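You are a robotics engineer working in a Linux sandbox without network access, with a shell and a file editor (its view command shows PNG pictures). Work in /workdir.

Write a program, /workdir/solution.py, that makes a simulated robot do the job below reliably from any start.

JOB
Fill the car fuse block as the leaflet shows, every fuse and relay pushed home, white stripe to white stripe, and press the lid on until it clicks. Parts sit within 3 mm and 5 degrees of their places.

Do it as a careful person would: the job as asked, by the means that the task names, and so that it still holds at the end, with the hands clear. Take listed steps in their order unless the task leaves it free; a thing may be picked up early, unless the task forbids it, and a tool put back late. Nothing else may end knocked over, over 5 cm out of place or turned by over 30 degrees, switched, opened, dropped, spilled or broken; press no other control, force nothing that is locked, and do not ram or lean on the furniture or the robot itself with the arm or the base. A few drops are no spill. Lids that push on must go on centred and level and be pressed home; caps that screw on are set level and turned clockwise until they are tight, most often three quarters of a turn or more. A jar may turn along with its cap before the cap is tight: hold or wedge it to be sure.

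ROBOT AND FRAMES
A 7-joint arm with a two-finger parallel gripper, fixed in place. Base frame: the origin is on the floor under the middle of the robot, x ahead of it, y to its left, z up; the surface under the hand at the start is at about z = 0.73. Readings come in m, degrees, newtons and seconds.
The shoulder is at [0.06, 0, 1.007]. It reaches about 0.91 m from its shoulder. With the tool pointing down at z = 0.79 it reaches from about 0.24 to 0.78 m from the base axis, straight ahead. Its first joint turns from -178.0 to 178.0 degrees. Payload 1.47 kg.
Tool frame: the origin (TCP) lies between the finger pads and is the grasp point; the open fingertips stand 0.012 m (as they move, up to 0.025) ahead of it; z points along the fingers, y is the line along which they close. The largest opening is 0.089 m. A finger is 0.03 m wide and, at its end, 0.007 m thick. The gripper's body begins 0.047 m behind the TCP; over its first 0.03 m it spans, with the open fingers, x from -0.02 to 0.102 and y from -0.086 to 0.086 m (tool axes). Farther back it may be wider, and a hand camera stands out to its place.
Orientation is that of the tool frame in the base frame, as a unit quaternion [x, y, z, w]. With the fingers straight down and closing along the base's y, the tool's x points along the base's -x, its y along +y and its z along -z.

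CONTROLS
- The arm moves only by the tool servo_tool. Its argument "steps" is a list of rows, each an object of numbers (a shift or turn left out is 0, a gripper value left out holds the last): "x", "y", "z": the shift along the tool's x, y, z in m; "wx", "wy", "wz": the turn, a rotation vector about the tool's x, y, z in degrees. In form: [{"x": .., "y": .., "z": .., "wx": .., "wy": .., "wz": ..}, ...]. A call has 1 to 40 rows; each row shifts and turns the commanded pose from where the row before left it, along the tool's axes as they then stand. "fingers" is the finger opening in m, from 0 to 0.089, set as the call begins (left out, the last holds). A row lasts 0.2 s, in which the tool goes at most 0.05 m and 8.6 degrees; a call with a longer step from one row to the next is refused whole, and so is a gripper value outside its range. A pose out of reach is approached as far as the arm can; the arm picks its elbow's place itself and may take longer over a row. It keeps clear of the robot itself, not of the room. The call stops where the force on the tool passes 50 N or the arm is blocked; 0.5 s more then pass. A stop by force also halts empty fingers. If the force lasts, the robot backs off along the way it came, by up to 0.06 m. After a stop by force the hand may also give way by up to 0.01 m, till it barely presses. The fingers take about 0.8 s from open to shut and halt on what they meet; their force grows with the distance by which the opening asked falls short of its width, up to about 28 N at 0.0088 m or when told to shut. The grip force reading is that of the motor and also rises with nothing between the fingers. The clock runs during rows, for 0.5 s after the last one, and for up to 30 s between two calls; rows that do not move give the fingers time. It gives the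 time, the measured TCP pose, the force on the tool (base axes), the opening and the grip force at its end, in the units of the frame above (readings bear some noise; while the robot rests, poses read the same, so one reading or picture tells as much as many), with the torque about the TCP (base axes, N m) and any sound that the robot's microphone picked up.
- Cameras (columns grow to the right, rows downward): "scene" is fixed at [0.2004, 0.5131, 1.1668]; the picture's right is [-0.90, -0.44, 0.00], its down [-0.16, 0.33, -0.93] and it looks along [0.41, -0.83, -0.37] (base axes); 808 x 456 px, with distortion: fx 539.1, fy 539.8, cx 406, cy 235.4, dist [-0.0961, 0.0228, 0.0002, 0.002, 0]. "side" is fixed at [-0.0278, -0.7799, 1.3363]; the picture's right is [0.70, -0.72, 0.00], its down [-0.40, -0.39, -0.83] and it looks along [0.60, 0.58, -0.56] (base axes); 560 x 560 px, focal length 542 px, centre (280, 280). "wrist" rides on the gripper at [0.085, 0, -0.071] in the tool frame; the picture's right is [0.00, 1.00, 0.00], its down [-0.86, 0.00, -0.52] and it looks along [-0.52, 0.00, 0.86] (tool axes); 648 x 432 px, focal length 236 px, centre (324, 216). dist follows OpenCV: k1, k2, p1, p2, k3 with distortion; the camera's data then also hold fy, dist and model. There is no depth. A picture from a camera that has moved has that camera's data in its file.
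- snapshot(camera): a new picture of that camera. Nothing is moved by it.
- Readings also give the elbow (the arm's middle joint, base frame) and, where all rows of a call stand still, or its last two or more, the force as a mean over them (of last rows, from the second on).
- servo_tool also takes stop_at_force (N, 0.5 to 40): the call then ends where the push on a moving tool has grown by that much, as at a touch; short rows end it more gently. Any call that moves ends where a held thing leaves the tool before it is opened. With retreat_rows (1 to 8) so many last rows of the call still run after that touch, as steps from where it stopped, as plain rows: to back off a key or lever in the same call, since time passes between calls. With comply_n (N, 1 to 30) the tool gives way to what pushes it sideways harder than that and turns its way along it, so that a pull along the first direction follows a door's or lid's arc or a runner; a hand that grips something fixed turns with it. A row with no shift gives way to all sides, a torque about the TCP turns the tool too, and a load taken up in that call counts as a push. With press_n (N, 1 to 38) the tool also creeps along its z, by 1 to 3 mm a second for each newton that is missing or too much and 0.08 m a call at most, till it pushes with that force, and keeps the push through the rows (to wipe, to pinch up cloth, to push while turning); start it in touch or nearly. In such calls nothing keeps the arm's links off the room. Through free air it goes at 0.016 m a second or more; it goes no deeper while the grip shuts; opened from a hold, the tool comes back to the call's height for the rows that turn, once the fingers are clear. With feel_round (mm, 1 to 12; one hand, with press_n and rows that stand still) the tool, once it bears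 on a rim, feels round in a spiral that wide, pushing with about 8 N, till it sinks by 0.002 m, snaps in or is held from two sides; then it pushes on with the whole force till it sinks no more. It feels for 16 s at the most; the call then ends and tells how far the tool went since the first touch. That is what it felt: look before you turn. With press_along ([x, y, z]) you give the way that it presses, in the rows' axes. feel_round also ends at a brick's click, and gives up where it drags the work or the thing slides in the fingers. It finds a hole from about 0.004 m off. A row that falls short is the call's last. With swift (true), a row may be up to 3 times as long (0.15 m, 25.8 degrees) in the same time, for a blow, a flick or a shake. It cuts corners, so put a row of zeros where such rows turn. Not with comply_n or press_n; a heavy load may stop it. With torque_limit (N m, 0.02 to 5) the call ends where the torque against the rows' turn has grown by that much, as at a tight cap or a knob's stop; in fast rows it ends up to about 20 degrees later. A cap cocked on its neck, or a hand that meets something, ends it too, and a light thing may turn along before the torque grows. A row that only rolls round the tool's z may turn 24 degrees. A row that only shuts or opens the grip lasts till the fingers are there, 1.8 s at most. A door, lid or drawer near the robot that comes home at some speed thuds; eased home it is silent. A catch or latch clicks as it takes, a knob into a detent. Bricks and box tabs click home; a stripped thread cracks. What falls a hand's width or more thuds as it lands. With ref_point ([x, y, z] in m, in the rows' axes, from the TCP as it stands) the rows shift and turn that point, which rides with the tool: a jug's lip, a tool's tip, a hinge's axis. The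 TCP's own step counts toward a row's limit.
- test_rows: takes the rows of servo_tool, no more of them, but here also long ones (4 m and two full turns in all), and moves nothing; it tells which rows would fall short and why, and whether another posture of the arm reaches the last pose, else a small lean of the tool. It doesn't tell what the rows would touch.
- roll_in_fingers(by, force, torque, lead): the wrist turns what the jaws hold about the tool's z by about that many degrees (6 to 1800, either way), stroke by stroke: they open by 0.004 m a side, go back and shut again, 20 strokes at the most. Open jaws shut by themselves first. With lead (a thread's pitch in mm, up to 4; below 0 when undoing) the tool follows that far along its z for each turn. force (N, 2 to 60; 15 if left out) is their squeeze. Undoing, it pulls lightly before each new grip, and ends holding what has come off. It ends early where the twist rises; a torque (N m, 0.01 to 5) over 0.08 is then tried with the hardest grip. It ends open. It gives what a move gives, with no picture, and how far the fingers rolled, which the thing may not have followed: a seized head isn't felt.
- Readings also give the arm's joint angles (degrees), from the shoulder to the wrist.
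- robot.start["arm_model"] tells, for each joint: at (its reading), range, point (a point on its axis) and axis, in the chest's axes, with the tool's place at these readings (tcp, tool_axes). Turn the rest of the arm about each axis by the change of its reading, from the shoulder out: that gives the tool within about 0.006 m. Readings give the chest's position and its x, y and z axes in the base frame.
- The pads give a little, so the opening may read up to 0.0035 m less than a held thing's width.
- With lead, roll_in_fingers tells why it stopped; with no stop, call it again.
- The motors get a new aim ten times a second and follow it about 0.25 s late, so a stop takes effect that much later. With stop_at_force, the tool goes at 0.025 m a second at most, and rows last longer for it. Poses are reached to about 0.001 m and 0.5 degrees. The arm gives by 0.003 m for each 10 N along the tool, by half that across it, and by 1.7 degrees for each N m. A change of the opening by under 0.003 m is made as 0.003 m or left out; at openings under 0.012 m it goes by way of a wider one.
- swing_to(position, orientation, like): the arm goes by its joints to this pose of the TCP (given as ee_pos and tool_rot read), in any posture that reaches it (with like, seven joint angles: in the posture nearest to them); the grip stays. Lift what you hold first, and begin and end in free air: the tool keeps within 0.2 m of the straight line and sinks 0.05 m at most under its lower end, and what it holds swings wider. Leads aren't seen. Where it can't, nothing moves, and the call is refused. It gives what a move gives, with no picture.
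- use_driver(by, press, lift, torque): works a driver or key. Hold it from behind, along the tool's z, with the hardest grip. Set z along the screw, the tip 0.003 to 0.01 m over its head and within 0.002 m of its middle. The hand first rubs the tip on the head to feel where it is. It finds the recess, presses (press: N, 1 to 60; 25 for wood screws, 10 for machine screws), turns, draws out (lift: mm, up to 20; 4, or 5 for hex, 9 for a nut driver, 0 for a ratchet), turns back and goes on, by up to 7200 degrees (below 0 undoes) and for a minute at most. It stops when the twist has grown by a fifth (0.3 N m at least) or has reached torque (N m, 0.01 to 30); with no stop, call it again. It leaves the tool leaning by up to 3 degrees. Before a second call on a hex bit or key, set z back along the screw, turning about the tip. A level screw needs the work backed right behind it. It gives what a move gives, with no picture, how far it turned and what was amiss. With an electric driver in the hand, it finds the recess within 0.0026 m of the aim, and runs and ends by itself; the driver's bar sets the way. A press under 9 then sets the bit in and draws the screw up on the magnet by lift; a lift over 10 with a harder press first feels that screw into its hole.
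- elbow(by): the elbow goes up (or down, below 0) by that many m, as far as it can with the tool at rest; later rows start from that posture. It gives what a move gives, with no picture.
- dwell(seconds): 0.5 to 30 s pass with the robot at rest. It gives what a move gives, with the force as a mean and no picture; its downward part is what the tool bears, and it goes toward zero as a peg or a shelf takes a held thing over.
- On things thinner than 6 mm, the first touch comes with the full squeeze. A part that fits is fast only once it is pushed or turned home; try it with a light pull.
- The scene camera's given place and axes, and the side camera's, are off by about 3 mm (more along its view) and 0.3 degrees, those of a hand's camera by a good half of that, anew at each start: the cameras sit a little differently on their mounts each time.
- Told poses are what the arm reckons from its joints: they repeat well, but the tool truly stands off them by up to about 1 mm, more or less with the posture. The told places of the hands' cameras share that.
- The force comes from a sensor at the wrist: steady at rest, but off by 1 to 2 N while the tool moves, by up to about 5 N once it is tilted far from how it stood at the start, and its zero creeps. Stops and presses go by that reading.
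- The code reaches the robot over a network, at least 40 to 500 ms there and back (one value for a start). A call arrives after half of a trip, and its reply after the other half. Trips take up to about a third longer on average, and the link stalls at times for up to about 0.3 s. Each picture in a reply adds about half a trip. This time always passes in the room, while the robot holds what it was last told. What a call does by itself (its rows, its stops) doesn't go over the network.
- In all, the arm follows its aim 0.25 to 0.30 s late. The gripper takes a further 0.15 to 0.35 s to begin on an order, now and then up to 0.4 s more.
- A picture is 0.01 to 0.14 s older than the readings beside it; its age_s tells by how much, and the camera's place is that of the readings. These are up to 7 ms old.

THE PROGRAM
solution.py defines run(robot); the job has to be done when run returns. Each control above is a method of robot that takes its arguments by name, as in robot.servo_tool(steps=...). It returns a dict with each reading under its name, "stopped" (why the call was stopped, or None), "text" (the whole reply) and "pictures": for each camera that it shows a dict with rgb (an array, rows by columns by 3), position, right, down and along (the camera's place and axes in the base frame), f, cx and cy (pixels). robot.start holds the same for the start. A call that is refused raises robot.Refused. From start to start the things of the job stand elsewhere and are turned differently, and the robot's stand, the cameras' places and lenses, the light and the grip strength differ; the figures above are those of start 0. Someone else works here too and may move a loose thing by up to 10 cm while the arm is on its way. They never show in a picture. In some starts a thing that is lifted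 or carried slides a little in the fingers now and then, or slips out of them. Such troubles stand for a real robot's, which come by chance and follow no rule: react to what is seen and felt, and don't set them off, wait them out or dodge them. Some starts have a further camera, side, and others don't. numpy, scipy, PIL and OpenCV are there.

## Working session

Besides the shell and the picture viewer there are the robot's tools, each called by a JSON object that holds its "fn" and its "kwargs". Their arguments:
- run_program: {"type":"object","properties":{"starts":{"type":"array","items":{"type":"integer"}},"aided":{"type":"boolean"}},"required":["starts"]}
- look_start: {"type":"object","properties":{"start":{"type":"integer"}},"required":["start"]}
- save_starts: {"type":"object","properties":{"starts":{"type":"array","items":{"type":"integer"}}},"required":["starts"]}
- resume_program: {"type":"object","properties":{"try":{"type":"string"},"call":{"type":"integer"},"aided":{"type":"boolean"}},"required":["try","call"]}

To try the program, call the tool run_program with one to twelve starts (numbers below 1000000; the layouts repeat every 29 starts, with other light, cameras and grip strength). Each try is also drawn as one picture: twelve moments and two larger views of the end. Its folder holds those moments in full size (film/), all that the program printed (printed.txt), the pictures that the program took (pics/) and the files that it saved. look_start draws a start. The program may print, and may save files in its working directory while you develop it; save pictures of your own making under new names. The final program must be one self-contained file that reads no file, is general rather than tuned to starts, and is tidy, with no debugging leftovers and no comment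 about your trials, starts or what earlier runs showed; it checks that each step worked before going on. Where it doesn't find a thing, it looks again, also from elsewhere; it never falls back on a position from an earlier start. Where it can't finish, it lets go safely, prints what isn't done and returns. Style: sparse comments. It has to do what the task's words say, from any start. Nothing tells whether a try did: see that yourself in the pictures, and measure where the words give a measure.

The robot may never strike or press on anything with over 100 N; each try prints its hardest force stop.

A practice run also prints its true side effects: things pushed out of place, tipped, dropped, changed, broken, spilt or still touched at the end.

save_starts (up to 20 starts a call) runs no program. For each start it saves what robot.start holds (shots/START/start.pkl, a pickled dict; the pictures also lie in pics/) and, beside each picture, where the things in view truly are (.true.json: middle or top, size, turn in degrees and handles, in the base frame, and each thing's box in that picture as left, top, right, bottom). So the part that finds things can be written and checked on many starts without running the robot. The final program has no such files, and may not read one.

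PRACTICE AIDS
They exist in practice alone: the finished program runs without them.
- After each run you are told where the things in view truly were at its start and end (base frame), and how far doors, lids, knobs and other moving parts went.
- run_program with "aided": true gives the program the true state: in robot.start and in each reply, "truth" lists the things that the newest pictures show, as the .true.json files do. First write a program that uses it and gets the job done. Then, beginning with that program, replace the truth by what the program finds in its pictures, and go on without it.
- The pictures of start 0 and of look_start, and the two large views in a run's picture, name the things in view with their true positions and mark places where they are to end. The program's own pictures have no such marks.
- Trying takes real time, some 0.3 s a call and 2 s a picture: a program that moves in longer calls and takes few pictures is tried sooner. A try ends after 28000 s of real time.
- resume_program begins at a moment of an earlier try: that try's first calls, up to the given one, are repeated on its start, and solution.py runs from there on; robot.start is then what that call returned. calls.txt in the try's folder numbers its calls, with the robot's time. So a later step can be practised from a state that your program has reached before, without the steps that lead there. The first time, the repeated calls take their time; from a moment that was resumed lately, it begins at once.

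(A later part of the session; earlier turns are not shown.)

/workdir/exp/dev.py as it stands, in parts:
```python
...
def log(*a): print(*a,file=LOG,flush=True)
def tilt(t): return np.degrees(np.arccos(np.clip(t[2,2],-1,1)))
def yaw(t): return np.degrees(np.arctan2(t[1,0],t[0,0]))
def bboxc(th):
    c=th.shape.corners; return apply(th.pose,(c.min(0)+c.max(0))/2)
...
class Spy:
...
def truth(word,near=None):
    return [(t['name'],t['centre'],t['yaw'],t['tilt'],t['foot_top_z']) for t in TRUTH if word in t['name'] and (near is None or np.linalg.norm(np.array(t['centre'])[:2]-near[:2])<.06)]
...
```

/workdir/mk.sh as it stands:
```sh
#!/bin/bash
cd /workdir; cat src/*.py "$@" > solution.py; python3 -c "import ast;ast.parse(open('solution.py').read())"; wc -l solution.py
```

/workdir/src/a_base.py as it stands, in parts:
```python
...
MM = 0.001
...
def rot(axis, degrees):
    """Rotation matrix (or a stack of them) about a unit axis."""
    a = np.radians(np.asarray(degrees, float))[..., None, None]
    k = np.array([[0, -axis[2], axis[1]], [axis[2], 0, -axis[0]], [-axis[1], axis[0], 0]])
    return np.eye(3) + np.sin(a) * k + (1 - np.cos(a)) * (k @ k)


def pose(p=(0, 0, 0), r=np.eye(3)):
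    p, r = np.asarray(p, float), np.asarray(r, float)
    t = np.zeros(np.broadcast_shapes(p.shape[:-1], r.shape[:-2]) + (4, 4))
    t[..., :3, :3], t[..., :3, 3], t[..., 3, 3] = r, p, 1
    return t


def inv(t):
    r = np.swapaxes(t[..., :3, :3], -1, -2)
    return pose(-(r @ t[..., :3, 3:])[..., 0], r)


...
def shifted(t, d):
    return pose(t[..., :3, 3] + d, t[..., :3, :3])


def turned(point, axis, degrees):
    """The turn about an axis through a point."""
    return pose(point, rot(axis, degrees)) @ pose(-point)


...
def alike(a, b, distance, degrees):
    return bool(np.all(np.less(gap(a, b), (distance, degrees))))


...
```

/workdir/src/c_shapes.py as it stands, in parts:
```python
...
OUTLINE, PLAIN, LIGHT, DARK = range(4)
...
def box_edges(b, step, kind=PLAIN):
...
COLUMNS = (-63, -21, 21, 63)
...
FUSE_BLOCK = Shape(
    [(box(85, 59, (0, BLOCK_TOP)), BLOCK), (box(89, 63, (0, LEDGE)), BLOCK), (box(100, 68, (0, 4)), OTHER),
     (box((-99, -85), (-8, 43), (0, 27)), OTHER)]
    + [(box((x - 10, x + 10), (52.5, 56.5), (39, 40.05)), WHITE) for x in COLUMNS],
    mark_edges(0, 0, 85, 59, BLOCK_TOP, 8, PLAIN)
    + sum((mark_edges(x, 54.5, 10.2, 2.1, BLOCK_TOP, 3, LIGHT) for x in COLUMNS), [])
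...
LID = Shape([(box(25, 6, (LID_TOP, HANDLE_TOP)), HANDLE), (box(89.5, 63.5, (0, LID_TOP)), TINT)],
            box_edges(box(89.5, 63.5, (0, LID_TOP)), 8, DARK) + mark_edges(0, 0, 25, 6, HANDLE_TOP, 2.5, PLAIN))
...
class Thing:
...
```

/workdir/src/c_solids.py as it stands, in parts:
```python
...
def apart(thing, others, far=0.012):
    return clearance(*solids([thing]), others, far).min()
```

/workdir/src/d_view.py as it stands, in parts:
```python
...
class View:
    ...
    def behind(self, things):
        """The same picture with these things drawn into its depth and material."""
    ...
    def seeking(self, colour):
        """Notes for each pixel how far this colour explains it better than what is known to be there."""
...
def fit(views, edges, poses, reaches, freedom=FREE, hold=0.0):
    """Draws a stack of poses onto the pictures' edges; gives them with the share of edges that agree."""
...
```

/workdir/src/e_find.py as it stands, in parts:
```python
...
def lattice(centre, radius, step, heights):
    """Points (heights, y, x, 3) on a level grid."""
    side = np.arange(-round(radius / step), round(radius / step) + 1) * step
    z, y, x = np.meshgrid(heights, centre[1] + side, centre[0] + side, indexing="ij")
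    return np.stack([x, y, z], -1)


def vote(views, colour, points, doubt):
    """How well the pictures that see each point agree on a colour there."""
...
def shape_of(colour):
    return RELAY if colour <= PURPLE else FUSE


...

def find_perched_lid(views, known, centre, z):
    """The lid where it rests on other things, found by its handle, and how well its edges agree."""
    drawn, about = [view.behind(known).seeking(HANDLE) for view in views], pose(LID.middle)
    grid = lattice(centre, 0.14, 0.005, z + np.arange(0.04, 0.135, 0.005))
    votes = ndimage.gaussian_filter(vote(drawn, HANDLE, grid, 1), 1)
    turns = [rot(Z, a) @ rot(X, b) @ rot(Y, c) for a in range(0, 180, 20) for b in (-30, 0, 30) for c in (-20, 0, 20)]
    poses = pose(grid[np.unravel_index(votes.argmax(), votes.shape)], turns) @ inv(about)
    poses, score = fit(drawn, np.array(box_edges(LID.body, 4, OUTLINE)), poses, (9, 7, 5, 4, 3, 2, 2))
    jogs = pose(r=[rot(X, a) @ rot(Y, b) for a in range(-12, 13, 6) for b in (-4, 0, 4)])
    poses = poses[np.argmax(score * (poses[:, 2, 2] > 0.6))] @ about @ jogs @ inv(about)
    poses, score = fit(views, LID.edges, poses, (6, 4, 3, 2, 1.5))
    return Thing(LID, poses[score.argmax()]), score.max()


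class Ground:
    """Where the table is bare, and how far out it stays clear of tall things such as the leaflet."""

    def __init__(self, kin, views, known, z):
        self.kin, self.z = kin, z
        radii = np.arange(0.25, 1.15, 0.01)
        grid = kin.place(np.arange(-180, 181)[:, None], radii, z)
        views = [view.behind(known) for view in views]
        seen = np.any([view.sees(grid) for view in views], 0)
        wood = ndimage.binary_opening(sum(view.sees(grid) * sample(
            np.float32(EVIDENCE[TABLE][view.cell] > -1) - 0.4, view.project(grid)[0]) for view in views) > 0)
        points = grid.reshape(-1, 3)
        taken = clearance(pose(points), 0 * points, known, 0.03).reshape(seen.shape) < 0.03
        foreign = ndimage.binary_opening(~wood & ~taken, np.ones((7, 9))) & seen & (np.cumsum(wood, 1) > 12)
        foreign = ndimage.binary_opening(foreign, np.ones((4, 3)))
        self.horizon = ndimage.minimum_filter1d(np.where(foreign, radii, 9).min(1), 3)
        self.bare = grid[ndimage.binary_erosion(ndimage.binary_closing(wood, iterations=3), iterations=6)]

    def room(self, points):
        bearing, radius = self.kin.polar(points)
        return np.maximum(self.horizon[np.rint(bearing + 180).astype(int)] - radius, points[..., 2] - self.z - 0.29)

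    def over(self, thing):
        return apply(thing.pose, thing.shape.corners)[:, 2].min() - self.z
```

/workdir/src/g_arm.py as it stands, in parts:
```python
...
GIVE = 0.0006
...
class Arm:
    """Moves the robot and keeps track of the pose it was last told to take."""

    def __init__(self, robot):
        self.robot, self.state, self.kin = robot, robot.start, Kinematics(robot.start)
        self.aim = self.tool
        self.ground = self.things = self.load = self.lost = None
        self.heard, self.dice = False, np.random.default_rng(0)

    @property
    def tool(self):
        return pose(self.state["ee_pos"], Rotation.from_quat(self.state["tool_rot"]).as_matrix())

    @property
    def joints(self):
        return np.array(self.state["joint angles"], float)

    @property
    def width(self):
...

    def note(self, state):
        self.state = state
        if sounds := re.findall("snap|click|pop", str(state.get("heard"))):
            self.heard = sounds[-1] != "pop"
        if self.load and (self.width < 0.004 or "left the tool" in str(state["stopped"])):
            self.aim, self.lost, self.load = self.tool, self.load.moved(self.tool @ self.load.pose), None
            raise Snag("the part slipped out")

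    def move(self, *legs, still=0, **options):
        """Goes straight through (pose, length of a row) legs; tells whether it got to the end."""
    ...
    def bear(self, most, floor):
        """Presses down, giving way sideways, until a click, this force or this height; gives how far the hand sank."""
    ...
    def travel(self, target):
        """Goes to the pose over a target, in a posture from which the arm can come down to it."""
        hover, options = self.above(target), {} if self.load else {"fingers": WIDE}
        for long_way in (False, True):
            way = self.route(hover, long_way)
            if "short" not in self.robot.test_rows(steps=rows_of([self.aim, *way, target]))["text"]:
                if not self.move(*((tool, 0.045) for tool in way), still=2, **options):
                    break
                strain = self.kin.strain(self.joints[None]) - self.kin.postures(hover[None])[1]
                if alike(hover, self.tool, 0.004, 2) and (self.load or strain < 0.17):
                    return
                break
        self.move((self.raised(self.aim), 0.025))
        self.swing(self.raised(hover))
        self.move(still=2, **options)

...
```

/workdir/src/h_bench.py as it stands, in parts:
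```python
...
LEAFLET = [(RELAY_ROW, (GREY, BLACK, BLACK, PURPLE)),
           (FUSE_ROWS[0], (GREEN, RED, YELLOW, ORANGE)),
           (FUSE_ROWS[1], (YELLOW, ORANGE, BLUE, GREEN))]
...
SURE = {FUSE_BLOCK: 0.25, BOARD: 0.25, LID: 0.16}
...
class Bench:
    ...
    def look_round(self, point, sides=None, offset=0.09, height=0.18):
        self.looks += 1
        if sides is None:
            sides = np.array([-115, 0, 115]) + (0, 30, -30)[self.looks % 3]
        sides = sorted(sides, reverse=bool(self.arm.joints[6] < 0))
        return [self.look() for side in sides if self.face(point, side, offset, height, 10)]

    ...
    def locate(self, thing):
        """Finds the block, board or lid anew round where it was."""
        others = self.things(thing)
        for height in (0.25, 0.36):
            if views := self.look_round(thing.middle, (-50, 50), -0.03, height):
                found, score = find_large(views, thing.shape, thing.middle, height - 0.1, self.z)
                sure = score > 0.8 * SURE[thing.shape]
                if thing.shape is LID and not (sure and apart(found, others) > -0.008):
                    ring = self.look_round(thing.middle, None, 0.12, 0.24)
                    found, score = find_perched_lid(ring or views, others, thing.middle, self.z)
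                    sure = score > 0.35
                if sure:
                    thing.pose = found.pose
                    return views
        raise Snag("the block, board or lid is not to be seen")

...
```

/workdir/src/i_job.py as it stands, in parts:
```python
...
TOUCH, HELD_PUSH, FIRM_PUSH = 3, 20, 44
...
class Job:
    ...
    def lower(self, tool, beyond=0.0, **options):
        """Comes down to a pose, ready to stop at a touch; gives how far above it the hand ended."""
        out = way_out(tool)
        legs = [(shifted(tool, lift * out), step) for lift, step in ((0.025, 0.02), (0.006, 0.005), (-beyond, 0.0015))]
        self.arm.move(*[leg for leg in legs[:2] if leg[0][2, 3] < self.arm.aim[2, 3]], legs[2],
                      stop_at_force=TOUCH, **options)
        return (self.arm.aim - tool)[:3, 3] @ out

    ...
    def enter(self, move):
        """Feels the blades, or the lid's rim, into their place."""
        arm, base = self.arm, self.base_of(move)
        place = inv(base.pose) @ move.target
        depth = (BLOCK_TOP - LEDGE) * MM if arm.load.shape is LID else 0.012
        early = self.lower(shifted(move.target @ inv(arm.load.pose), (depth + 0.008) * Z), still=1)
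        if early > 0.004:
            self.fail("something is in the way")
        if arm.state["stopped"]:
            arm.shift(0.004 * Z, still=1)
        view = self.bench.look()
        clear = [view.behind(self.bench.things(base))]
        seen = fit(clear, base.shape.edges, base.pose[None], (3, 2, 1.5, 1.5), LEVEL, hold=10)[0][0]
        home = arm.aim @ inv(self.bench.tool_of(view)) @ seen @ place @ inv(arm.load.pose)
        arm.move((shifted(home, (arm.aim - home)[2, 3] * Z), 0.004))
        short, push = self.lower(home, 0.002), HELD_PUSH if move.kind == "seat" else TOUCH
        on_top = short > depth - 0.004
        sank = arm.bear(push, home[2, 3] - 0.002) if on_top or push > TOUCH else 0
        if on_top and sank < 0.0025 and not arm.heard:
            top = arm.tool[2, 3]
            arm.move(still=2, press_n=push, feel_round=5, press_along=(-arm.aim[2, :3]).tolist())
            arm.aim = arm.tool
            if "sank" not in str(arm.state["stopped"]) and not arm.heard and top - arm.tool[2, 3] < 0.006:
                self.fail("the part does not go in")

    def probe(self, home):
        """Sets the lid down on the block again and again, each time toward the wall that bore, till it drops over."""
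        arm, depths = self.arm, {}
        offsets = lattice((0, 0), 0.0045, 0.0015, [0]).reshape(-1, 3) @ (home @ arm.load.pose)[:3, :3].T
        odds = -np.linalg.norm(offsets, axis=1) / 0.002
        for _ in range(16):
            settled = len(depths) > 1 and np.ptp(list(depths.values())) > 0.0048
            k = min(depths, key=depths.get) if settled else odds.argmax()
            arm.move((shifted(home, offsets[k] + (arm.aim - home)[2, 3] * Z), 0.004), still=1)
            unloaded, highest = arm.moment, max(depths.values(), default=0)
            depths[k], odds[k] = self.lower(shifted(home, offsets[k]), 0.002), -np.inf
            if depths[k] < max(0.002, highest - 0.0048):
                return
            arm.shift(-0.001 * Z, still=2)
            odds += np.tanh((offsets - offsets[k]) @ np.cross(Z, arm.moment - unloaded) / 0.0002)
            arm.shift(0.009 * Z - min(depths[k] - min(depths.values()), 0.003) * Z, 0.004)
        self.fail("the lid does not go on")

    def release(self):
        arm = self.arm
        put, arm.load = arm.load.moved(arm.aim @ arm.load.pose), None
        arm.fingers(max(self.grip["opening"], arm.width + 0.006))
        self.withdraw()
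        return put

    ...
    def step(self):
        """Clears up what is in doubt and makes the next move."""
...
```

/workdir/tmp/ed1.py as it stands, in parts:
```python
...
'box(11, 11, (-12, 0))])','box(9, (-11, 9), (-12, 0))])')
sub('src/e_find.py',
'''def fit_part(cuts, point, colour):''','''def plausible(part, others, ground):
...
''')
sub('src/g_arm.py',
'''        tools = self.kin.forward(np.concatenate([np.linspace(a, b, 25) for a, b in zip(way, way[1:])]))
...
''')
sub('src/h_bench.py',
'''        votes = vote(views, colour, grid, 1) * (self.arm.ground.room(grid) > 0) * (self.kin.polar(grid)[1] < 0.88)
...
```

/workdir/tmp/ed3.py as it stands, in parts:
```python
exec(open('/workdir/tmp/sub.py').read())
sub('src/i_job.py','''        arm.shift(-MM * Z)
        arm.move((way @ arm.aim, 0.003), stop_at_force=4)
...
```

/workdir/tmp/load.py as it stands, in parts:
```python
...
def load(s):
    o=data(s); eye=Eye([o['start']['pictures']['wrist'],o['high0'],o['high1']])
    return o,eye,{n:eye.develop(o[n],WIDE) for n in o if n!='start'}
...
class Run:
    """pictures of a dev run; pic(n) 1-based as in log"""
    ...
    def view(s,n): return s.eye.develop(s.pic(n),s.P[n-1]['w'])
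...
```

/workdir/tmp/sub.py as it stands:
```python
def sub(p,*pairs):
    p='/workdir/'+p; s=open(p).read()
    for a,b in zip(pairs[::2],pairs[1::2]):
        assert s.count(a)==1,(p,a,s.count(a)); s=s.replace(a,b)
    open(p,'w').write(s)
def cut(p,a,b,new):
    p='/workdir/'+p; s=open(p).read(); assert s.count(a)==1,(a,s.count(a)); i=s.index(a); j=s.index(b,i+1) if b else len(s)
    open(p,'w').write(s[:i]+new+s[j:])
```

{"fn": "resume_program", "kwargs": {"try": "036_start21", "call": 850, "aided": true}}

```text
start 21: the program ran to its end; ended at 2416 s after 476 calls; force stops 0; side effects: fb lid is still touched; picture: runs/043_start21/film.png
truly, at the start (base frame, m): car fuse block middle [0.301, 0.582, 0.75], turned 73.0 degrees; green maxi fuse middle [-0.008, 0.74, 0.758], turned 125.0 degrees; red maxi fuse middle [0.063, 0.715, 0.743], turned 1.0 degrees; yellow maxi fuse middle [0.035, 0.662, 0.743], turned -77.0 degrees; orange maxi fuse middle [0.028, 0.537, 0.738], turned -126.0 degrees; yellow maxi fuse middle [0.034, 0.601, 0.743], turned -98.0 degrees; orange maxi fuse middle [0.086, 0.656, 0.743], turned -102.0 degrees; blue maxi fuse middle [-0.066, 0.542, 0.734], turned -158.0 degrees; green maxi fuse middle [0.162, 0.525, 0.734], turned -115.0 degrees; grey cube relay middle [0.08, 0.538, 0.75], turned -90.0 degrees; black cube relay middle [-0.055, 0.73, 0.744], turned 97.0 degrees; black cube relay middle [0.165, 0.78, 0.744], turned -104.0 degrees; purple cube relay middle [0.149, 0.67, 0.75], turned 0.0 degrees; fuse block lid middle [0.506, 0.703, 0.758], turned -67.0 degrees; fuse and relay board middle [0.052, 0.657, 0.742], turned 0.0 degrees
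truly, at the end (base frame, m): car fuse block middle [0.301, 0.582, 0.75], turned 73.0 degrees; green maxi fuse middle [0.287, 0.52, 0.775], turned 73.0 degrees; red maxi fuse middle [0.3, 0.56, 0.775], turned 73.0 degrees; yellow maxi fuse middle [0.312, 0.6, 0.775], turned -107.0 degrees; orange maxi fuse middle [0.324, 0.64, 0.775], turned 73.0 degrees; yellow maxi fuse middle [0.319, 0.51, 0.775], turned 73.0 degrees; orange maxi fuse middle [0.331, 0.55, 0.775], turned -107.0 degrees; blue maxi fuse middle [0.343, 0.591, 0.775], turned 73.0 degrees; green maxi fuse middle [0.355, 0.631, 0.775], turned 73.0 degrees; grey cube relay middle [0.248, 0.532, 0.777], turned -107.0 degrees; black cube relay middle [0.26, 0.572, 0.777], turned -107.0 degrees; black cube relay middle [0.272, 0.612, 0.777], turned -107.0 degrees; purple cube relay middle [0.285, 0.652, 0.777], turned -107.0 degrees; fuse block lid middle [0.299, 0.583, 0.805], turned 73.0 degrees; fuse and relay board middle [0.046, 0.651, 0.742], turned 0.0 degrees; fuse block leaflet middle [0.387, 0.987, 0.863], turned -1.0 degrees
0 2,-0:5.6 1,0:-0.3 ([0.301, 0.582, 0.791], 73.0, 0)
0 -3,-0:6.1 -2,-0:-0.4 ([0.301, 0.582, 0.791], 73.0, 0)
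0 0,3:6.0 0,1:6.0 1,1:6.1 1,-0:5.1 0,-2:6.0 0,0:-0.5 ([0.301, 0.582, 0.791], 73.0, 0)
the lid does not go on
0 3,3:6.1 5,3:6.3 3,1:6.1 3,0:5.0 2,-2:6.0 3,-2:6.1 2,0:5.9 2,1:6.4 5,1:6.1 0,-2:6.2 5,-0:4.9 2,3:6.7 5,-2:6.2 3,5:6.1 5,5:6.3 6,3:6.5 ([0.3, 0.586, 0.798], 73.0, 0)
the lid does not go on
0.4 -3,2:6.1 -3,3:6.1 -2,4:6.1 -2,2:5.4 0,1:6.0 0,-1:6.1 -1,1:5.9 2,-1:6.1 2,1:6.2 2,-2:6.1 -0,2:6.2 1,2:6.2 0,-2:6.1 -1,-1:5.7 1,4:5.9 -1,-2:5.5 ([0.301, 0.579, 0.798], 74.0, 0)
the lid does not go on
-0.4 2,-3:6.1 1,-3:6.0 1,-1:6.0 2,-4:6.0 3,-3:6.1 2,-2:6.0 -1,0:5.8 1,0:6.0 -1,-1:5.6 3,-5:6.0 -1,2:6.0 0,-4:5.9 -1,-3:5.7 -2,2:6.0 -2,0:6.3 -1,-4:5.6 ([0.302, 0.578, 0.798], 73.0, 0)
the lid does not go on
0.7 0,0:5.9 1,0:5.8 1,2:5.7 0,-1:5.7 3,3:5.9 3,2:5.9 3,0:6.0 4,0:6.3 3,-1:5.6 4,2:6.3 4,3:5.9 2,-1:5.7 -0,1:5.8 2,-3:5.9 4,5:5.9 1,3:5.8 ([0.296, 0.582, 0.798], 74.0, 0)
0 -3,-3:5.7 -2,-3:5.8 -2,-1:1.1 ([0.3, 0.582, 0.791], 73.0, 0)
0 3,-3:6.0 3,-1:4.9 2,-1:4.6 2,-3:5.8 0,0:5.8 2,0:5.9 3,-5:9.7 2,-1:9.1 3,-1:9.0 2,-4:10.2 -0,-1:3.5 ([0.301, 0.582, 0.791], 73.0, 0)
0 -3,3:9.7 -2,3:9.4 0,3:10.0 0,1:9.7 1,3:9.7 1,2:9.8 0,0:8.4 0,-2:3.4 ([0.3, 0.582, 0.791], 73.0, 0)
0 -0,-2:10.0 -1,-2:3.1 ([0.301, 0.582, 0.791], 73.0, 0)
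0 1,2:9.6 -0,2:9.5 0,0:8.8 -0,-1:2.9 ([0.3, 0.582, 0.791], 73.0, 0)
```

{"fn": "resume_program", "kwargs": {"try": "036_start27", "call": 658, "aided": true}}

```text
start 27: the program ran to its end; ended at 1894 s after 593 calls; force stops 0; side effects: fb lid is still touched; picture: runs/044_start27/film.png
truly, at the start (base frame, m): car fuse block middle [0.645, 0.242, 0.75], turned -132.0 degrees; green maxi fuse middle [0.508, 0.494, 0.743], turned 47.0 degrees; red maxi fuse middle [0.476, 0.325, 0.738], turned -75.0 degrees; yellow maxi fuse middle [0.473, 0.632, 0.734], turned -62.0 degrees; orange maxi fuse middle [0.326, 0.471, 0.734], turned -148.0 degrees; yellow maxi fuse middle [0.43, 0.413, 0.743], turned -146.0 degrees; orange maxi fuse middle [0.359, 0.503, 0.734], turned -128.0 degrees; blue maxi fuse middle [0.589, 0.43, 0.734], turned -136.0 degrees; green maxi fuse middle [0.531, 0.368, 0.734], turned -138.0 degrees; grey cube relay middle [0.398, 0.364, 0.746], turned -146.0 degrees; black cube relay middle [0.359, 0.399, 0.744], turned -129.0 degrees; black cube relay middle [0.391, 0.566, 0.744], turned -169.0 degrees; purple cube relay middle [0.54, 0.577, 0.744], turned -84.0 degrees; fuse block lid middle [0.836, 0.116, 0.758], turned 134.0 degrees; fuse and relay board middle [0.466, 0.463, 0.742], turned -45.0 degrees
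truly, at the end (base frame, m): car fuse block middle [0.644, 0.242, 0.75], turned -132.0 degrees; green maxi fuse middle [0.574, 0.22, 0.775], turned 48.0 degrees; red maxi fuse middle [0.654, 0.26, 0.775], turned 48.0 degrees; yellow maxi fuse middle [0.626, 0.229, 0.775], turned -132.0 degrees; orange maxi fuse middle [0.598, 0.198, 0.775], turned -132.0 degrees; yellow maxi fuse middle [0.658, 0.313, 0.775], turned 48.0 degrees; orange maxi fuse middle [0.63, 0.282, 0.775], turned -132.0 degrees; blue maxi fuse middle [0.602, 0.251, 0.775], turned -132.0 degrees; green maxi fuse middle [0.682, 0.291, 0.775], turned -132.0 degrees; grey cube relay middle [0.713, 0.264, 0.777], turned 48.0 degrees; black cube relay middle [0.657, 0.202, 0.777], turned 47.0 degrees; black cube relay middle [0.685, 0.233, 0.777], turned 48.0 degrees; purple cube relay middle [0.629, 0.171, 0.777], turned 48.0 degrees; fuse block lid middle [0.64, 0.239, 0.806], turned 48.0 degrees; fuse and relay board middle [0.46, 0.464, 0.742], turned -45.0 degrees; fuse block leaflet middle [0.792, 0.589, 0.863], turned -46.0 degrees
0 2,-0:9.6 0,-0:9.6 1,-2:9.3 -1,-2:8.6 -1,0:2.3 ([0.644, 0.242, 0.792], 48.0, 0)
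0 -3,0:8.2 -1,0:2.4 ([0.644, 0.242, 0.792], 48.0, 0)
0 -0,3:8.6 2,3:9.2 2,1:9.0 0,2:9.2 3,5:8.8 0,0:2.0 ([0.644, 0.242, 0.791], 48.0, 0)
0 3,3:8.6 5,3:8.7 5,4:8.8 6,3:8.7 3,1:8.5 5,1:8.6 3,-0:8.2 3,-2:8.7 2,-2:8.5 2,-0:8.2 0,0:1.9 ([0.644, 0.242, 0.791], 48.0, 0)
the lid does not go on
0.4 -3,2:8.6 -2,2:8.3 -0,2:8.0 0,1:7.7 2,1:7.9 2,-1:8.7 1,2:8.3 0,-1:8.3 2,-2:7.4 1,4:8.8 0,-2:8.7 1,5:8.2 1,7:7.7 -0,4:8.4 -1,-1:8.0 -1,1:8.4 ([0.639, 0.235, 0.796], 48.0, 2)
the lid does not go on
-0.4 2,-3:7.7 3,-3:8.1 2,-2:7.9 4,-2:7.1 5,-0:8.1 4,-0:6.9 4,1:8.4 2,-0:8.1 5,-2:7.9 5,1:7.3 7,-0:7.9 5,-3:7.2 2,1:8.1 1,-3:7.3 1,2:8.1 1,-1:7.3 ([0.643, 0.239, 0.796], 48.0, 1)
the lid does not go on
0.7 0,0:7.9 -1,-0:8.1 -2,1:7.8 -3,-0:8.0 -1,-2:7.8 -1,-3:7.8 -3,-2:7.8 -0,1:8.0 -0,3:8.0 0,-1:7.6 -2,3:7.9 1,5:7.8 1,3:7.9 -3,1:7.6 -3,3:7.6 -3,-3:7.4 ([0.64, 0.233, 0.798], 48.0, 1)
the lid does not go on
0 -3,-3:7.4 -1,-3:8.0 0,-3:7.4 0,-2:7.4 2,-2:7.3 2,-0:7.4 2,-3:7.5 1,-4:7.4 0,-5:7.2 -1,-5:7.5 1,-6:7.2 0,-6:7.2 1,-7:7.2 -1,-6:7.2 -0,-7:7.2 -1,-8:6.8 ([0.643, 0.234, 0.799], 48.0, 1)
0 3,-3:8.3 2,-3:8.0 0,-3:6.0 0,-2:1.3 ([0.644, 0.241, 0.792], 48.0, 1)
the lid does not go on
0 -3,3:8.0 -3,2:7.7 -5,2:7.1 -6,2:7.4 -8,2:7.1 -8,0:6.5 -6,-1:7.0 -8,3:7.3 -8,-1:7.0 -8,4:7.1 -6,0:6.8 -6,3:7.1 -6,5:7.1 -8,6:7.1 -8,8:7.1 -6,6:7.1 ([0.632, 0.24, 0.798], 48.0, 1)
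the lid does not go on
0 -0,-2:7.6 -0,-0:6.3 1,-0:7.0 3,-0:6.8 1,1:7.0 2,-2:7.0 3,1:7.2 0,-3:7.0 3,-2:6.1 1,3:7.2 -2,-0:6.8 -0,1:6.9 -2,-2:6.8 -2,1:7.2 -3,-0:6.5 -2,-3:6.9 ([0.637, 0.234, 0.795], 48.0, 2)
0 2,1:6.7 3,1:6.1 2,-0:6.5 3,-0:0.1 ([0.643, 0.241, 0.793], 48.0, 1)
```

```bash
cd /workdir && cat > tmp/p1.py <<'EOF'
exec(open('/workdir/tmp/sub.py').read())
cut('src/i_job.py','    def probe(','    def release','''    def rub(self, unloaded):
        """Slides the lid to and fro, bearing on it lightly, so that its rim drops over the block's step."""
        arm = self.arm
        axes = (arm.aim @ arm.load.pose)[:3, :3]
        legs = [(shifted(arm.aim, 0.0045 * axes @ way), 0.0016) for way in (Y, -Y, 0 * Y, X, -X, 0 * X, Y, -Y, 0 * Y)]
        if arm.move(*legs, still=2, press_n=6, press_along=(-arm.aim[2, :3]).tolist()):
            arm.aim = shifted(arm.aim, ((arm.tool - arm.aim)[2, 3] - GIVE * (arm.force - unloaded)[2]) * Z)
        arm.move((arm.tool, 0.008))

''')
sub('src/i_job.py','''        short, push = self.lower(home, 0.002), HELD_PUSH if move.kind == "seat" else TOUCH
        on_top = short > depth - 0.004
''','''        unloaded, short, push = arm.force, self.lower(home, 0.002), HELD_PUSH if move.kind == "seat" else TOUCH
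        if arm.load.shape is LID and short > 0.002:
            self.rub(unloaded)
        on_top = short > depth - 0.004 and arm.load.shape is not LID
''')
cut('src/g_arm.py','''    @property
    def moment''','    def note(','')
EOF
python3 tmp/p1.py; cat > exp/e10.py <<'EOF'

def run(robot):
    job=Job(Spy(robot)); arm=job.arm; w=arm.width>.03; R=rot(Z,48 if w else 73); T=shifted(arm.aim,np.array([.002,-.0015,0]) if w else R@[-1.6*MM,.5*MM,0])
    arm.load=Thing(LID,inv(T)@pose(T[:3,3],R))
    def tr():
        arm.robot.snapshot(camera='wrist'); return [(t[1],t[2],t[3]) for t in truth('fuse block') if 'leaf' not in t[0]]
    for dx,dy,a in [(2,0,0),(-3,0,0),(0,3,0),(2.5,2.5,0),(-3,2,.4),(2,-3,-.4),(0,0,.7),(-2.5,-2.5,0),(2.5,-2.5,0),(-2.5,2.5,0),(0,-2,0),(1.5,1.5,0)]:
        arm.move(still=2); t=tr(); d=np.subtract(t[0][0],t[1][0])*[1,1,0]+(arm.aim-T)[:3,3]*[1,1,0]
        top=shifted(T,R@[dx*MM,dy*MM,0]+d); top=turned(top[:3,3],Z,a)@top; arm.move((top,.004),still=1); un=arm.force
        arm.move((shifted(top,-.018*Z),.0015),stop_at_force=3); out=['%.1f'%(arm.tool[2,3]*1000)]
        job.rub(un); out+=['%.1f'%(arm.tool[2,3]*1000),arm.force]; arm.bear(12,0); t=tr()
        arm.move((shifted(arm.aim,.014*Z),.004),still=2)
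        print(dx,dy,a,*out,(np.subtract(t[1][0],t[0][0])*1000)@R,t[1][2],(arm.aim-arm.tool)[:3,3]*1000); arm.aim=arm.tool
EOF
./mk.sh exp/dev.py exp/e10.py
cat > tmp/t43.py <<'EOF'
exec(open('/workdir/tmp/load.py').read())
import re
for name,bp,by in (('036_start21',[.3018,.5824,.73],73),('036_start27',[.6431,.243,.73],-132)):
    R=Run(name); B=Thing(FUSE_BLOCK,pose(bp,rot(Z,by)))
    known=[B]+[Thing(shape_of(k),B.pose@pose(np.array([COLUMNS[c],y,40])*MM),k) for y,ks in LEAFLET for c,k in enumerate(ks)]
    L=open(R.dir+'/log.txt').read().split('does not click home',1)[1].split('\n'); seq=[]; n=0
    for l in L:
        if 'look<look_round' in l: seq.append(int(l.split()[1]))
        if l.startswith(('SNAG the block','LOCATE','RECOUNT')):
            if not l.startswith('REC') and n<4:
                n+=1
                for k in range(0,len(seq)-4,5):
                    views=[R.view(i) for i in seq[k+2:k+5]]; lid,s=find_perched_lid(views,known,B.middle,.73); print(name,seq[k+2:k+5],bboxc(lid)*1000,round(tilt(lid.pose)),round(yaw(lid.pose)),'%.2f'%s)
            seq=[]
EOF
python3 tmp/t43.py
```

```text
1884 solution.py
036_start21 [151, 152, 153] [257.95 546.61 783.95] 49 163 0.17
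036_start21 [156, 157, 158] [236.82 538.09 785.13] 18 84 0.15
036_start21 [161, 162, 163] [224.   537.99 794.22] 40 127 0.18
036_start21 [166, 167, 168] [259.02 536.64 787.2 ] 24 163 0.14
036_start21 [171, 172, 173] [302.18 586.68 792.23] 3 73 0.64
036_start21 [176, 177, 178] [223.91 538.21 794.15] 40 127 0.19
036_start21 [181, 182, 183] [238.89 543.95 787.58] 27 73 0.20
036_start21 [186, 187, 188] [238.4  541.53 787.06] 29 87 0.21
036_start27 [101, 102, 103] [700.55 254.91 786.34] 46 140 0.18
036_start27 [109, 110, 111] [716.32 262.19 777.07] 25 -4 0.19
036_start27 [114, 115, 116] [718.78 275.82 787.98] 43 123 0.16
036_start27 [119, 120, 121] [640.89 245.87 793.13] 4 48 0.60
036_start27 [127, 128, 129] [640.73 245.73 793.19] 4 48 0.58
```

{"fn": "resume_program", "kwargs": {"try": "036_start21", "call": 850, "aided": true}}

```text
start 21: the program ran to its end; ended at 2070 s after 147 calls; force stops 0; side effects: fb lid is still touched; picture: runs/045_start21/film.png
truly, at the start (base frame, m): car fuse block middle [0.301, 0.582, 0.75], turned 73.0 degrees; green maxi fuse middle [-0.008, 0.74, 0.758], turned 125.0 degrees; red maxi fuse middle [0.063, 0.715, 0.743], turned 1.0 degrees; yellow maxi fuse middle [0.035, 0.662, 0.743], turned -77.0 degrees; orange maxi fuse middle [0.028, 0.537, 0.738], turned -126.0 degrees; yellow maxi fuse middle [0.034, 0.601, 0.743], turned -98.0 degrees; orange maxi fuse middle [0.086, 0.656, 0.743], turned -102.0 degrees; blue maxi fuse middle [-0.066, 0.542, 0.734], turned -158.0 degrees; green maxi fuse middle [0.162, 0.525, 0.734], turned -115.0 degrees; grey cube relay middle [0.08, 0.538, 0.75], turned -90.0 degrees; black cube relay middle [-0.055, 0.73, 0.744], turned 97.0 degrees; black cube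 relay middle [0.165, 0.78, 0.744], turned -104.0 degrees; purple cube relay middle [0.149, 0.67, 0.75], turned 0.0 degrees; fuse block lid middle [0.506, 0.703, 0.758], turned -67.0 degrees; fuse and relay board middle [0.052, 0.657, 0.742], turned 0.0 degrees
truly, at the end (base frame, m): car fuse block middle [0.301, 0.582, 0.75], turned 73.0 degrees; green maxi fuse middle [0.287, 0.52, 0.775], turned 73.0 degrees; red maxi fuse middle [0.3, 0.56, 0.775], turned 73.0 degrees; yellow maxi fuse middle [0.312, 0.6, 0.775], turned -107.0 degrees; orange maxi fuse middle [0.324, 0.641, 0.775], turned 73.0 degrees; yellow maxi fuse middle [0.319, 0.51, 0.775], turned 73.0 degrees; orange maxi fuse middle [0.331, 0.551, 0.775], turned -107.0 degrees; blue maxi fuse middle [0.343, 0.591, 0.775], turned 73.0 degrees; green maxi fuse middle [0.355, 0.631, 0.775], turned 73.0 degrees; grey cube relay middle [0.248, 0.532, 0.777], turned -107.0 degrees; black cube relay middle [0.26, 0.572, 0.777], turned -107.0 degrees; black cube relay middle [0.273, 0.612, 0.777], turned -107.0 degrees; purple cube relay middle [0.285, 0.653, 0.777], turned -107.0 degrees; fuse block lid middle [0.3, 0.581, 0.806], turned 73.0 degrees; fuse and relay board middle [0.046, 0.651, 0.742], turned 0.0 degrees; fuse block leaflet middle [0.387, 0.987, 0.863], turned -1.0 degrees
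2 0 0 835.5 829.6 [ 0.3  0.  -0.4] [ 0.  0. 42.] 0 [-0.5 -0.4 -1.1]
-3 0 0 836.2 828.5 [0.9 1.2 0.7] [ 0.  0. 41.] 0 [0.1 0.2 0.3]
0 3 0 835.0 828.3 [ 0.9 -0.6  0.7] [-0.3  1.  42. ] 0 [ 0.   0.5 -0.1]
2.5 2.5 0 835.2 834.9 [ 0.7  0.  -1.3] [-0.2  4.1 46. ] 2 [ 0.1 -0.6 -1.6]
-3 2 0.4 834.9 828.5 [1.7 0.5 0.7] [ 0.  0. 41.] 0 [-0.2 -0.5  0.2]
2 -3 -0.4 835.5 828.8 [ 0.3 -0.3 -1.5] [ 0.  0. 41.] 0 [ 0.5  0.4 -0.7]
0 0 0.7 827.9 827.9 [ 0.7 -0.3 -0.8] [ 0.  0. 41.] 0 [-0.1 -0.1 -0.4]
-2.5 -2.5 0 834.7 828.2 [0.6 1.2 0.9] [-1.  -0.3 42. ] 1 [0.4 0.6 0.4]
2.5 -2.5 0 834.9 829.3 [-0.2 -1.5 -0.7] [ 0.  0. 42.] 0 [ 0.  -0.7 -1.8]
-2.5 2.5 0 835.7 827.9 [1.5 1.1 0.9] [ 0.  0. 41.] 0 [0.3 0.3 0.4]
0 -2 0 834.7 828.3 [-0.5 -0.5 -1.3] [ 0.  0. 41.] 0 [-0.2  0.  -0.9]
1.5 1.5 0 834.6 828.1 [ 1.  -0.3 -0.6] [ 0.  0. 41.] 0 [ 0.3  0.3 -1.1]
```

{"fn": "resume_program", "kwargs": {"try": "036_start27", "call": 658, "aided": true}}

```text
start 27: the program ran to its end; ended at 1392 s after 146 calls; force stops 0; side effects: fb lid is still touched; picture: runs/046_start27/film.png
truly, at the start (base frame, m): car fuse block middle [0.645, 0.242, 0.75], turned -132.0 degrees; green maxi fuse middle [0.508, 0.494, 0.743], turned 47.0 degrees; red maxi fuse middle [0.476, 0.325, 0.738], turned -75.0 degrees; yellow maxi fuse middle [0.473, 0.632, 0.734], turned -62.0 degrees; orange maxi fuse middle [0.326, 0.471, 0.734], turned -148.0 degrees; yellow maxi fuse middle [0.43, 0.413, 0.743], turned -146.0 degrees; orange maxi fuse middle [0.359, 0.503, 0.734], turned -128.0 degrees; blue maxi fuse middle [0.589, 0.43, 0.734], turned -136.0 degrees; green maxi fuse middle [0.531, 0.368, 0.734], turned -138.0 degrees; grey cube relay middle [0.398, 0.364, 0.746], turned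 -146.0 degrees; black cube relay middle [0.359, 0.399, 0.744], turned -129.0 degrees; black cube relay middle [0.391, 0.566, 0.744], turned -169.0 degrees; purple cube relay middle [0.54, 0.577, 0.744], turned -84.0 degrees; fuse block lid middle [0.836, 0.116, 0.758], turned 134.0 degrees; fuse and relay board middle [0.466, 0.463, 0.742], turned -45.0 degrees
truly, at the end (base frame, m): car fuse block middle [0.645, 0.242, 0.75], turned -132.0 degrees; green maxi fuse middle [0.574, 0.221, 0.775], turned 48.0 degrees; red maxi fuse middle [0.655, 0.261, 0.775], turned 48.0 degrees; yellow maxi fuse middle [0.627, 0.229, 0.775], turned -132.0 degrees; orange maxi fuse middle [0.598, 0.198, 0.775], turned -132.0 degrees; yellow maxi fuse middle [0.659, 0.314, 0.775], turned 48.0 degrees; orange maxi fuse middle [0.63, 0.283, 0.775], turned -132.0 degrees; blue maxi fuse middle [0.602, 0.252, 0.775], turned -132.0 degrees; green maxi fuse middle [0.683, 0.292, 0.775], turned -132.0 degrees; grey cube relay middle [0.714, 0.264, 0.777], turned 48.0 degrees; black cube relay middle [0.657, 0.202, 0.777], turned 47.0 degrees; black cube relay middle [0.685, 0.233, 0.777], turned 48.0 degrees; purple cube relay middle [0.629, 0.171, 0.777], turned 48.0 degrees; fuse block lid middle [0.643, 0.242, 0.806], turned 48.0 degrees; fuse and relay board middle [0.46, 0.464, 0.742], turned -45.0 degrees; fuse block leaflet middle [0.792, 0.589, 0.863], turned -46.0 degrees
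2 0 0 838.5 831.5 [ 0.1  0.5 -0.5] [ 0.  0. 42.] 0 [ 0.3  0.1 -1.5]
-3 0 0 838.5 831.3 [0.5 1.5 2.2] [-0.7  0.7 41. ] 0 [ 0.6 -0.3  1.2]
0 3 0 837.8 831.0 [-0.1  0.2 -0.7] [-0.7  0.7 41. ] 0 [-0.4 -0.1 -0.9]
2.5 2.5 0 838.1 831.4 [ 0.1 -1.2 -1.1] [ 0.  0. 41.] 0 [ 0.1 -0.2 -0.6]
-3 2 0.4 836.9 831.1 [0.9 1.9 1.4] [-1.4  0.1 41. ] 0 [0.2 0.8 1.6]
2 -3 -0.4 837.6 832.2 [-0.6  1.  -1.2] [ 0.7  0.7 44. ] 0 [ 0.1 -1.2 -2.1]
0 0 0.7 837.2 830.6 [-0.4  0.9 -1.3] [-0.7 -0.7 41. ] 0 [ 0.1  0.6 -0.4]
-2.5 -2.5 0 838.0 830.5 [-1.7  0.8  2. ] [ 0.  0. 41.] 0 [0.3 0.1 1.2]
2.5 -2.5 0 837.3 837.2 [-1.1  1.2  1.3] [ 1.3 -2.9 48. ] 0 [ 0.  -0.2 -0.5]
-2.5 2.5 0 837.4 831.2 [2.1 0.1 1.6] [-0.7  0.7 42. ] 0 [1.2 0.7 1.8]
0 -2 0 837.1 830.8 [-0.4  0.8 -1.2] [-0.7  0.7 41. ] 0 [-0.2 -0.3 -0.6]
1.5 1.5 0 837.1 831.9 [-1.   0.9 -1.1] [-0.7  0.7 42. ] 0 [ 1.  -0.1 -1.3]
```

```bash
cd /workdir && cat > tmp/p1.py <<'EOF'
exec(open('/workdir/tmp/sub.py').read())
cut('src/e_find.py','def find_perched_lid','class Ground','''def find_perched_lid(views, known, centre, z):
    """The lid where it rests on other things, found by its handle; or None."""
    drawn, about = [view.behind(known).seeking(HANDLE) for view in views], pose(LID.middle)
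    grid = lattice(centre, 0.14, 0.005, z + np.arange(0.04, 0.135, 0.005))
    votes = ndimage.gaussian_filter(vote(drawn, HANDLE, grid, 1), 1)
    turns = [rot(Z, a) @ rot(X, b) @ rot(Y, c) for a in range(0, 180, 20) for b in (-30, 0, 30) for c in (-20, 0, 20)]
    jogs = about @ pose(r=[rot(X, a) @ rot(Y, b) for a in range(-12, 13, 6) for b in (-4, 0, 4)]) @ inv(about)
    handle = np.array(box_edges(LID.body, 4, OUTLINE))
    for _ in range(8):
        point = grid[np.unravel_index(votes.argmax(), votes.shape)]
        votes[np.linalg.norm(grid - point, axis=-1) < 0.03] = 0
        poses, score = fit(drawn, handle, pose(point, turns) @ inv(about), (9, 7, 5, 4, 3, 2, 2))
        poses, score = fit(views, LID.edges, poses[np.argmax(score * (poses[:, 2, 2] > 0.6))] @ jogs, (6, 4, 3, 2, 1.5))
        if score.max() > 0.36:
            return Thing(LID, poses[score.argmax()])
    return None


''')
sub('src/h_bench.py','''                sure = score > 0.8 * SURE[thing.shape]
                if thing.shape is LID and not (sure and apart(found, others) > -0.008):
                    ring = self.look_round(thing.middle, None, 0.12, 0.24)
                    found, score = find_perched_lid(ring or views, others, thing.middle, self.z)
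                    sure = score > 0.35
                if sure:
''','''                found = found if score > 0.8 * SURE[thing.shape] else None
                if thing.shape is LID and not (found and apart(found, others) > -0.008):
                    ring = self.look_round(thing.middle, None, 0.12, 0.24)
                    found = find_perched_lid(ring or views, others, thing.middle, self.z)
                if found:
''')
cut('src/i_job.py','    def rub(','    def release','''    def rub(self, reach, unloaded):
        """Slides the lid to and fro, bearing on it lightly, so that its rim drops over the block's step."""
        arm = self.arm
        axes = reach * (arm.aim @ arm.load.pose)[:3, :3]
        legs = [(shifted(arm.aim, axes @ way), 0.0016) for axis in (Y, X, Y) for way in (axis, -axis, 0 * axis)]
        if arm.move(*legs, still=2, press_n=6, press_along=(-arm.aim[2, :3]).tolist()):
            arm.aim = shifted(arm.aim, ((arm.tool - arm.aim)[2, 3] - GIVE * (arm.force - unloaded)[2]) * Z)
        arm.move((arm.tool, 0.008))

''')
sub('src/i_job.py','''        if arm.load.shape is LID and short > 0.002:
            self.rub(unloaded)
''','''        for reach in (0.0045, 0.007):
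            if arm.load.shape is LID and (arm.tool - home)[2, 3] > 0.002:
                self.rub(reach, unloaded)
''')
sub('src/g_arm.py','alike(hover, self.tool, 0.004, 2)','alike(hover, self.tool, 0.002, 2)')
sub('tmp/t43.py',"lid,s=find_perched_lid(views,known,B.middle,.73); print(name,seq[k+2:k+5],bboxc(lid)*1000,round(tilt(lid.pose)),round(yaw(lid.pose)),'%.2f'%s)","lid=find_perched_lid(views,known,B.middle,.73); print(name,seq[k+2:k+5],lid and (bboxc(lid)*1000,round(tilt(lid.pose)),round(yaw(lid.pose))))")
EOF
python3 tmp/p1.py; python3 tmp/t43.py
tmp/G 036_start19 "MOVE|SNAG|RECOUNT" 250 | sed -n '/^7[0-9][0-9]:/,$p' | head -24
```

```text
036_start21 [151, 152, 153] (array([302.38, 586.2 , 792.07]), 3, 73)
036_start21 [156, 157, 158] (array([302.15, 586.64, 792.41]), 3, 73)
036_start21 [161, 162, 163] (array([302.19, 591.81, 792.42]), 7, 71)
036_start21 [166, 167, 168] (array([302.31, 586.13, 792.12]), 3, 73)
036_start21 [171, 172, 173] (array([302.18, 586.68, 792.23]), 3, 73)
036_start21 [176, 177, 178] (array([306.17, 593.18, 792.52]), 5, 73)
036_start21 [181, 182, 183] (array([302.37, 586.05, 792.1 ]), 2, 73)
036_start21 [186, 187, 188] (array([302.11, 586.71, 792.24]), 3, 73)
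036_start27 [101, 102, 103] (array([646.28, 250.47, 794.17]), 3, 48)
036_start27 [109, 110, 111] (array([641.01, 245.5 , 793.31]), 4, 48)
036_start27 [114, 115, 116] (array([640.79, 245.95, 793.38]), 4, 48)
036_start27 [119, 120, 121] (array([640.89, 245.87, 793.13]), 4, 48)
036_start27 [127, 128, 129] (array([640.73, 245.73, 793.19]), 4, 48)
701:MOVE seat 0.34 <green [158.7 684.3 759. ] t0 y180> lean 0,0 w9 g0.06 -> [364.8 637.9 770. ]
743:MOVE drag 4.36 <blue [81.8 601.5 743.2] t87 y75> lean 0,0 w0 g0.00 -> [91.8 598.8 743. ]
757:RECOUNT [103. 599.4 743.4] old [<blue [82.3 602. 743.2] t87 y74>] new [<blue [84.5 599.3 743.2] t87 y94>] missing []
758:MOVE drag 4.41 <blue [84.5 599.3 743.2] t87 y94> lean 0,0 w0 g0.00 -> [109.9 598.9 743. ]
772:RECOUNT [120.6 598.3 743.4] old [<blue [84.5 598.7 743.2] t87 y93>] new [<blue [103.5 602.7 756.4] t180 y83>] missing []
773:MOVE drag 4.19 <blue [103.5 602.7 756.4] t180 y83> lean 0,0 w0 g0.00 -> [213.5 602.3 761. ]
778:SNAG the fingertips missed the part
786:RECOUNT [103.7 605.5 777.6] old [<blue [103.3 602.5 756.4] t180 y82>] new [<blue [103.2 603.9 756.4] t180 y-97>] missing []
787:MOVE drag 3.80 <blue [103.2 603.9 756.4] t180 y-97> lean 0,0 w0 g0.00 -> [132.1 596. 761. ]
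792:SNAG the fingertips missed the part
800:RECOUNT [102.8 600.9 777.5] old [<blue [103.2 603.9 756.4] t180 y-97>] new [<blue [102.9 604.6 756.4] t180 y83>] missing []
801:MOVE drag 3.97 <blue [102.9 604.6 756.4] t180 y83> lean 0,0 w0 g0.00 -> [132.9 604.5 761. ]
808:SNAG the fingertips missed the part
816:RECOUNT [103.4 607.4 777.5] old [<blue [103.1 604.4 756.4] t180 y84>] new [<blue [103.2 605.2 756.4] t180 y83>] missing []
817:MOVE drag 4.16 <blue [103.2 605.2 756.4] t180 y83> lean 0,0 w0 g0.00 -> [117.6 601.3 761. ]
822:SNAG the fingertips missed the part
830:RECOUNT [103.6 608.1 777.6] old [<blue [103.2 605.2 756.4] t180 y84>] new [<blue [103.3 605.2 756.4] t180 y-97>] missing []
831:MOVE drag 4.25 <blue [103.3 605.2 756.4] t180 y-97> lean 0,0 w0 g0.00 -> [117.8 601.2 761. ]
838:SNAG the fingertips missed the part
846:RECOUNT [102.7 602.2 777.6] old [<blue [103.1 605.1 756.4] t180 y-97>] new [<blue [102.9 605.8 756.4] t180 y83>] missing []
847:MOVE drag 4.33 <blue [102.9 605.8 756.4] t180 y83> lean 0,0 w0 g0.00 -> [132.9 605.7 761. ]
852:SNAG the fingertips missed the part
860:RECOUNT [103.4 608.1 777.6] old [<blue [103.1 605.1 756.4] t180 y83>] new [<blue [103.1 606.5 756.4] t180 y83>] missing []
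861:MOVE drag 4.56 <blue [103.1 606.5 756.4] t180 y83> lean 0,0 w0 g0.00 -> [132. 598.7 761. ]
```

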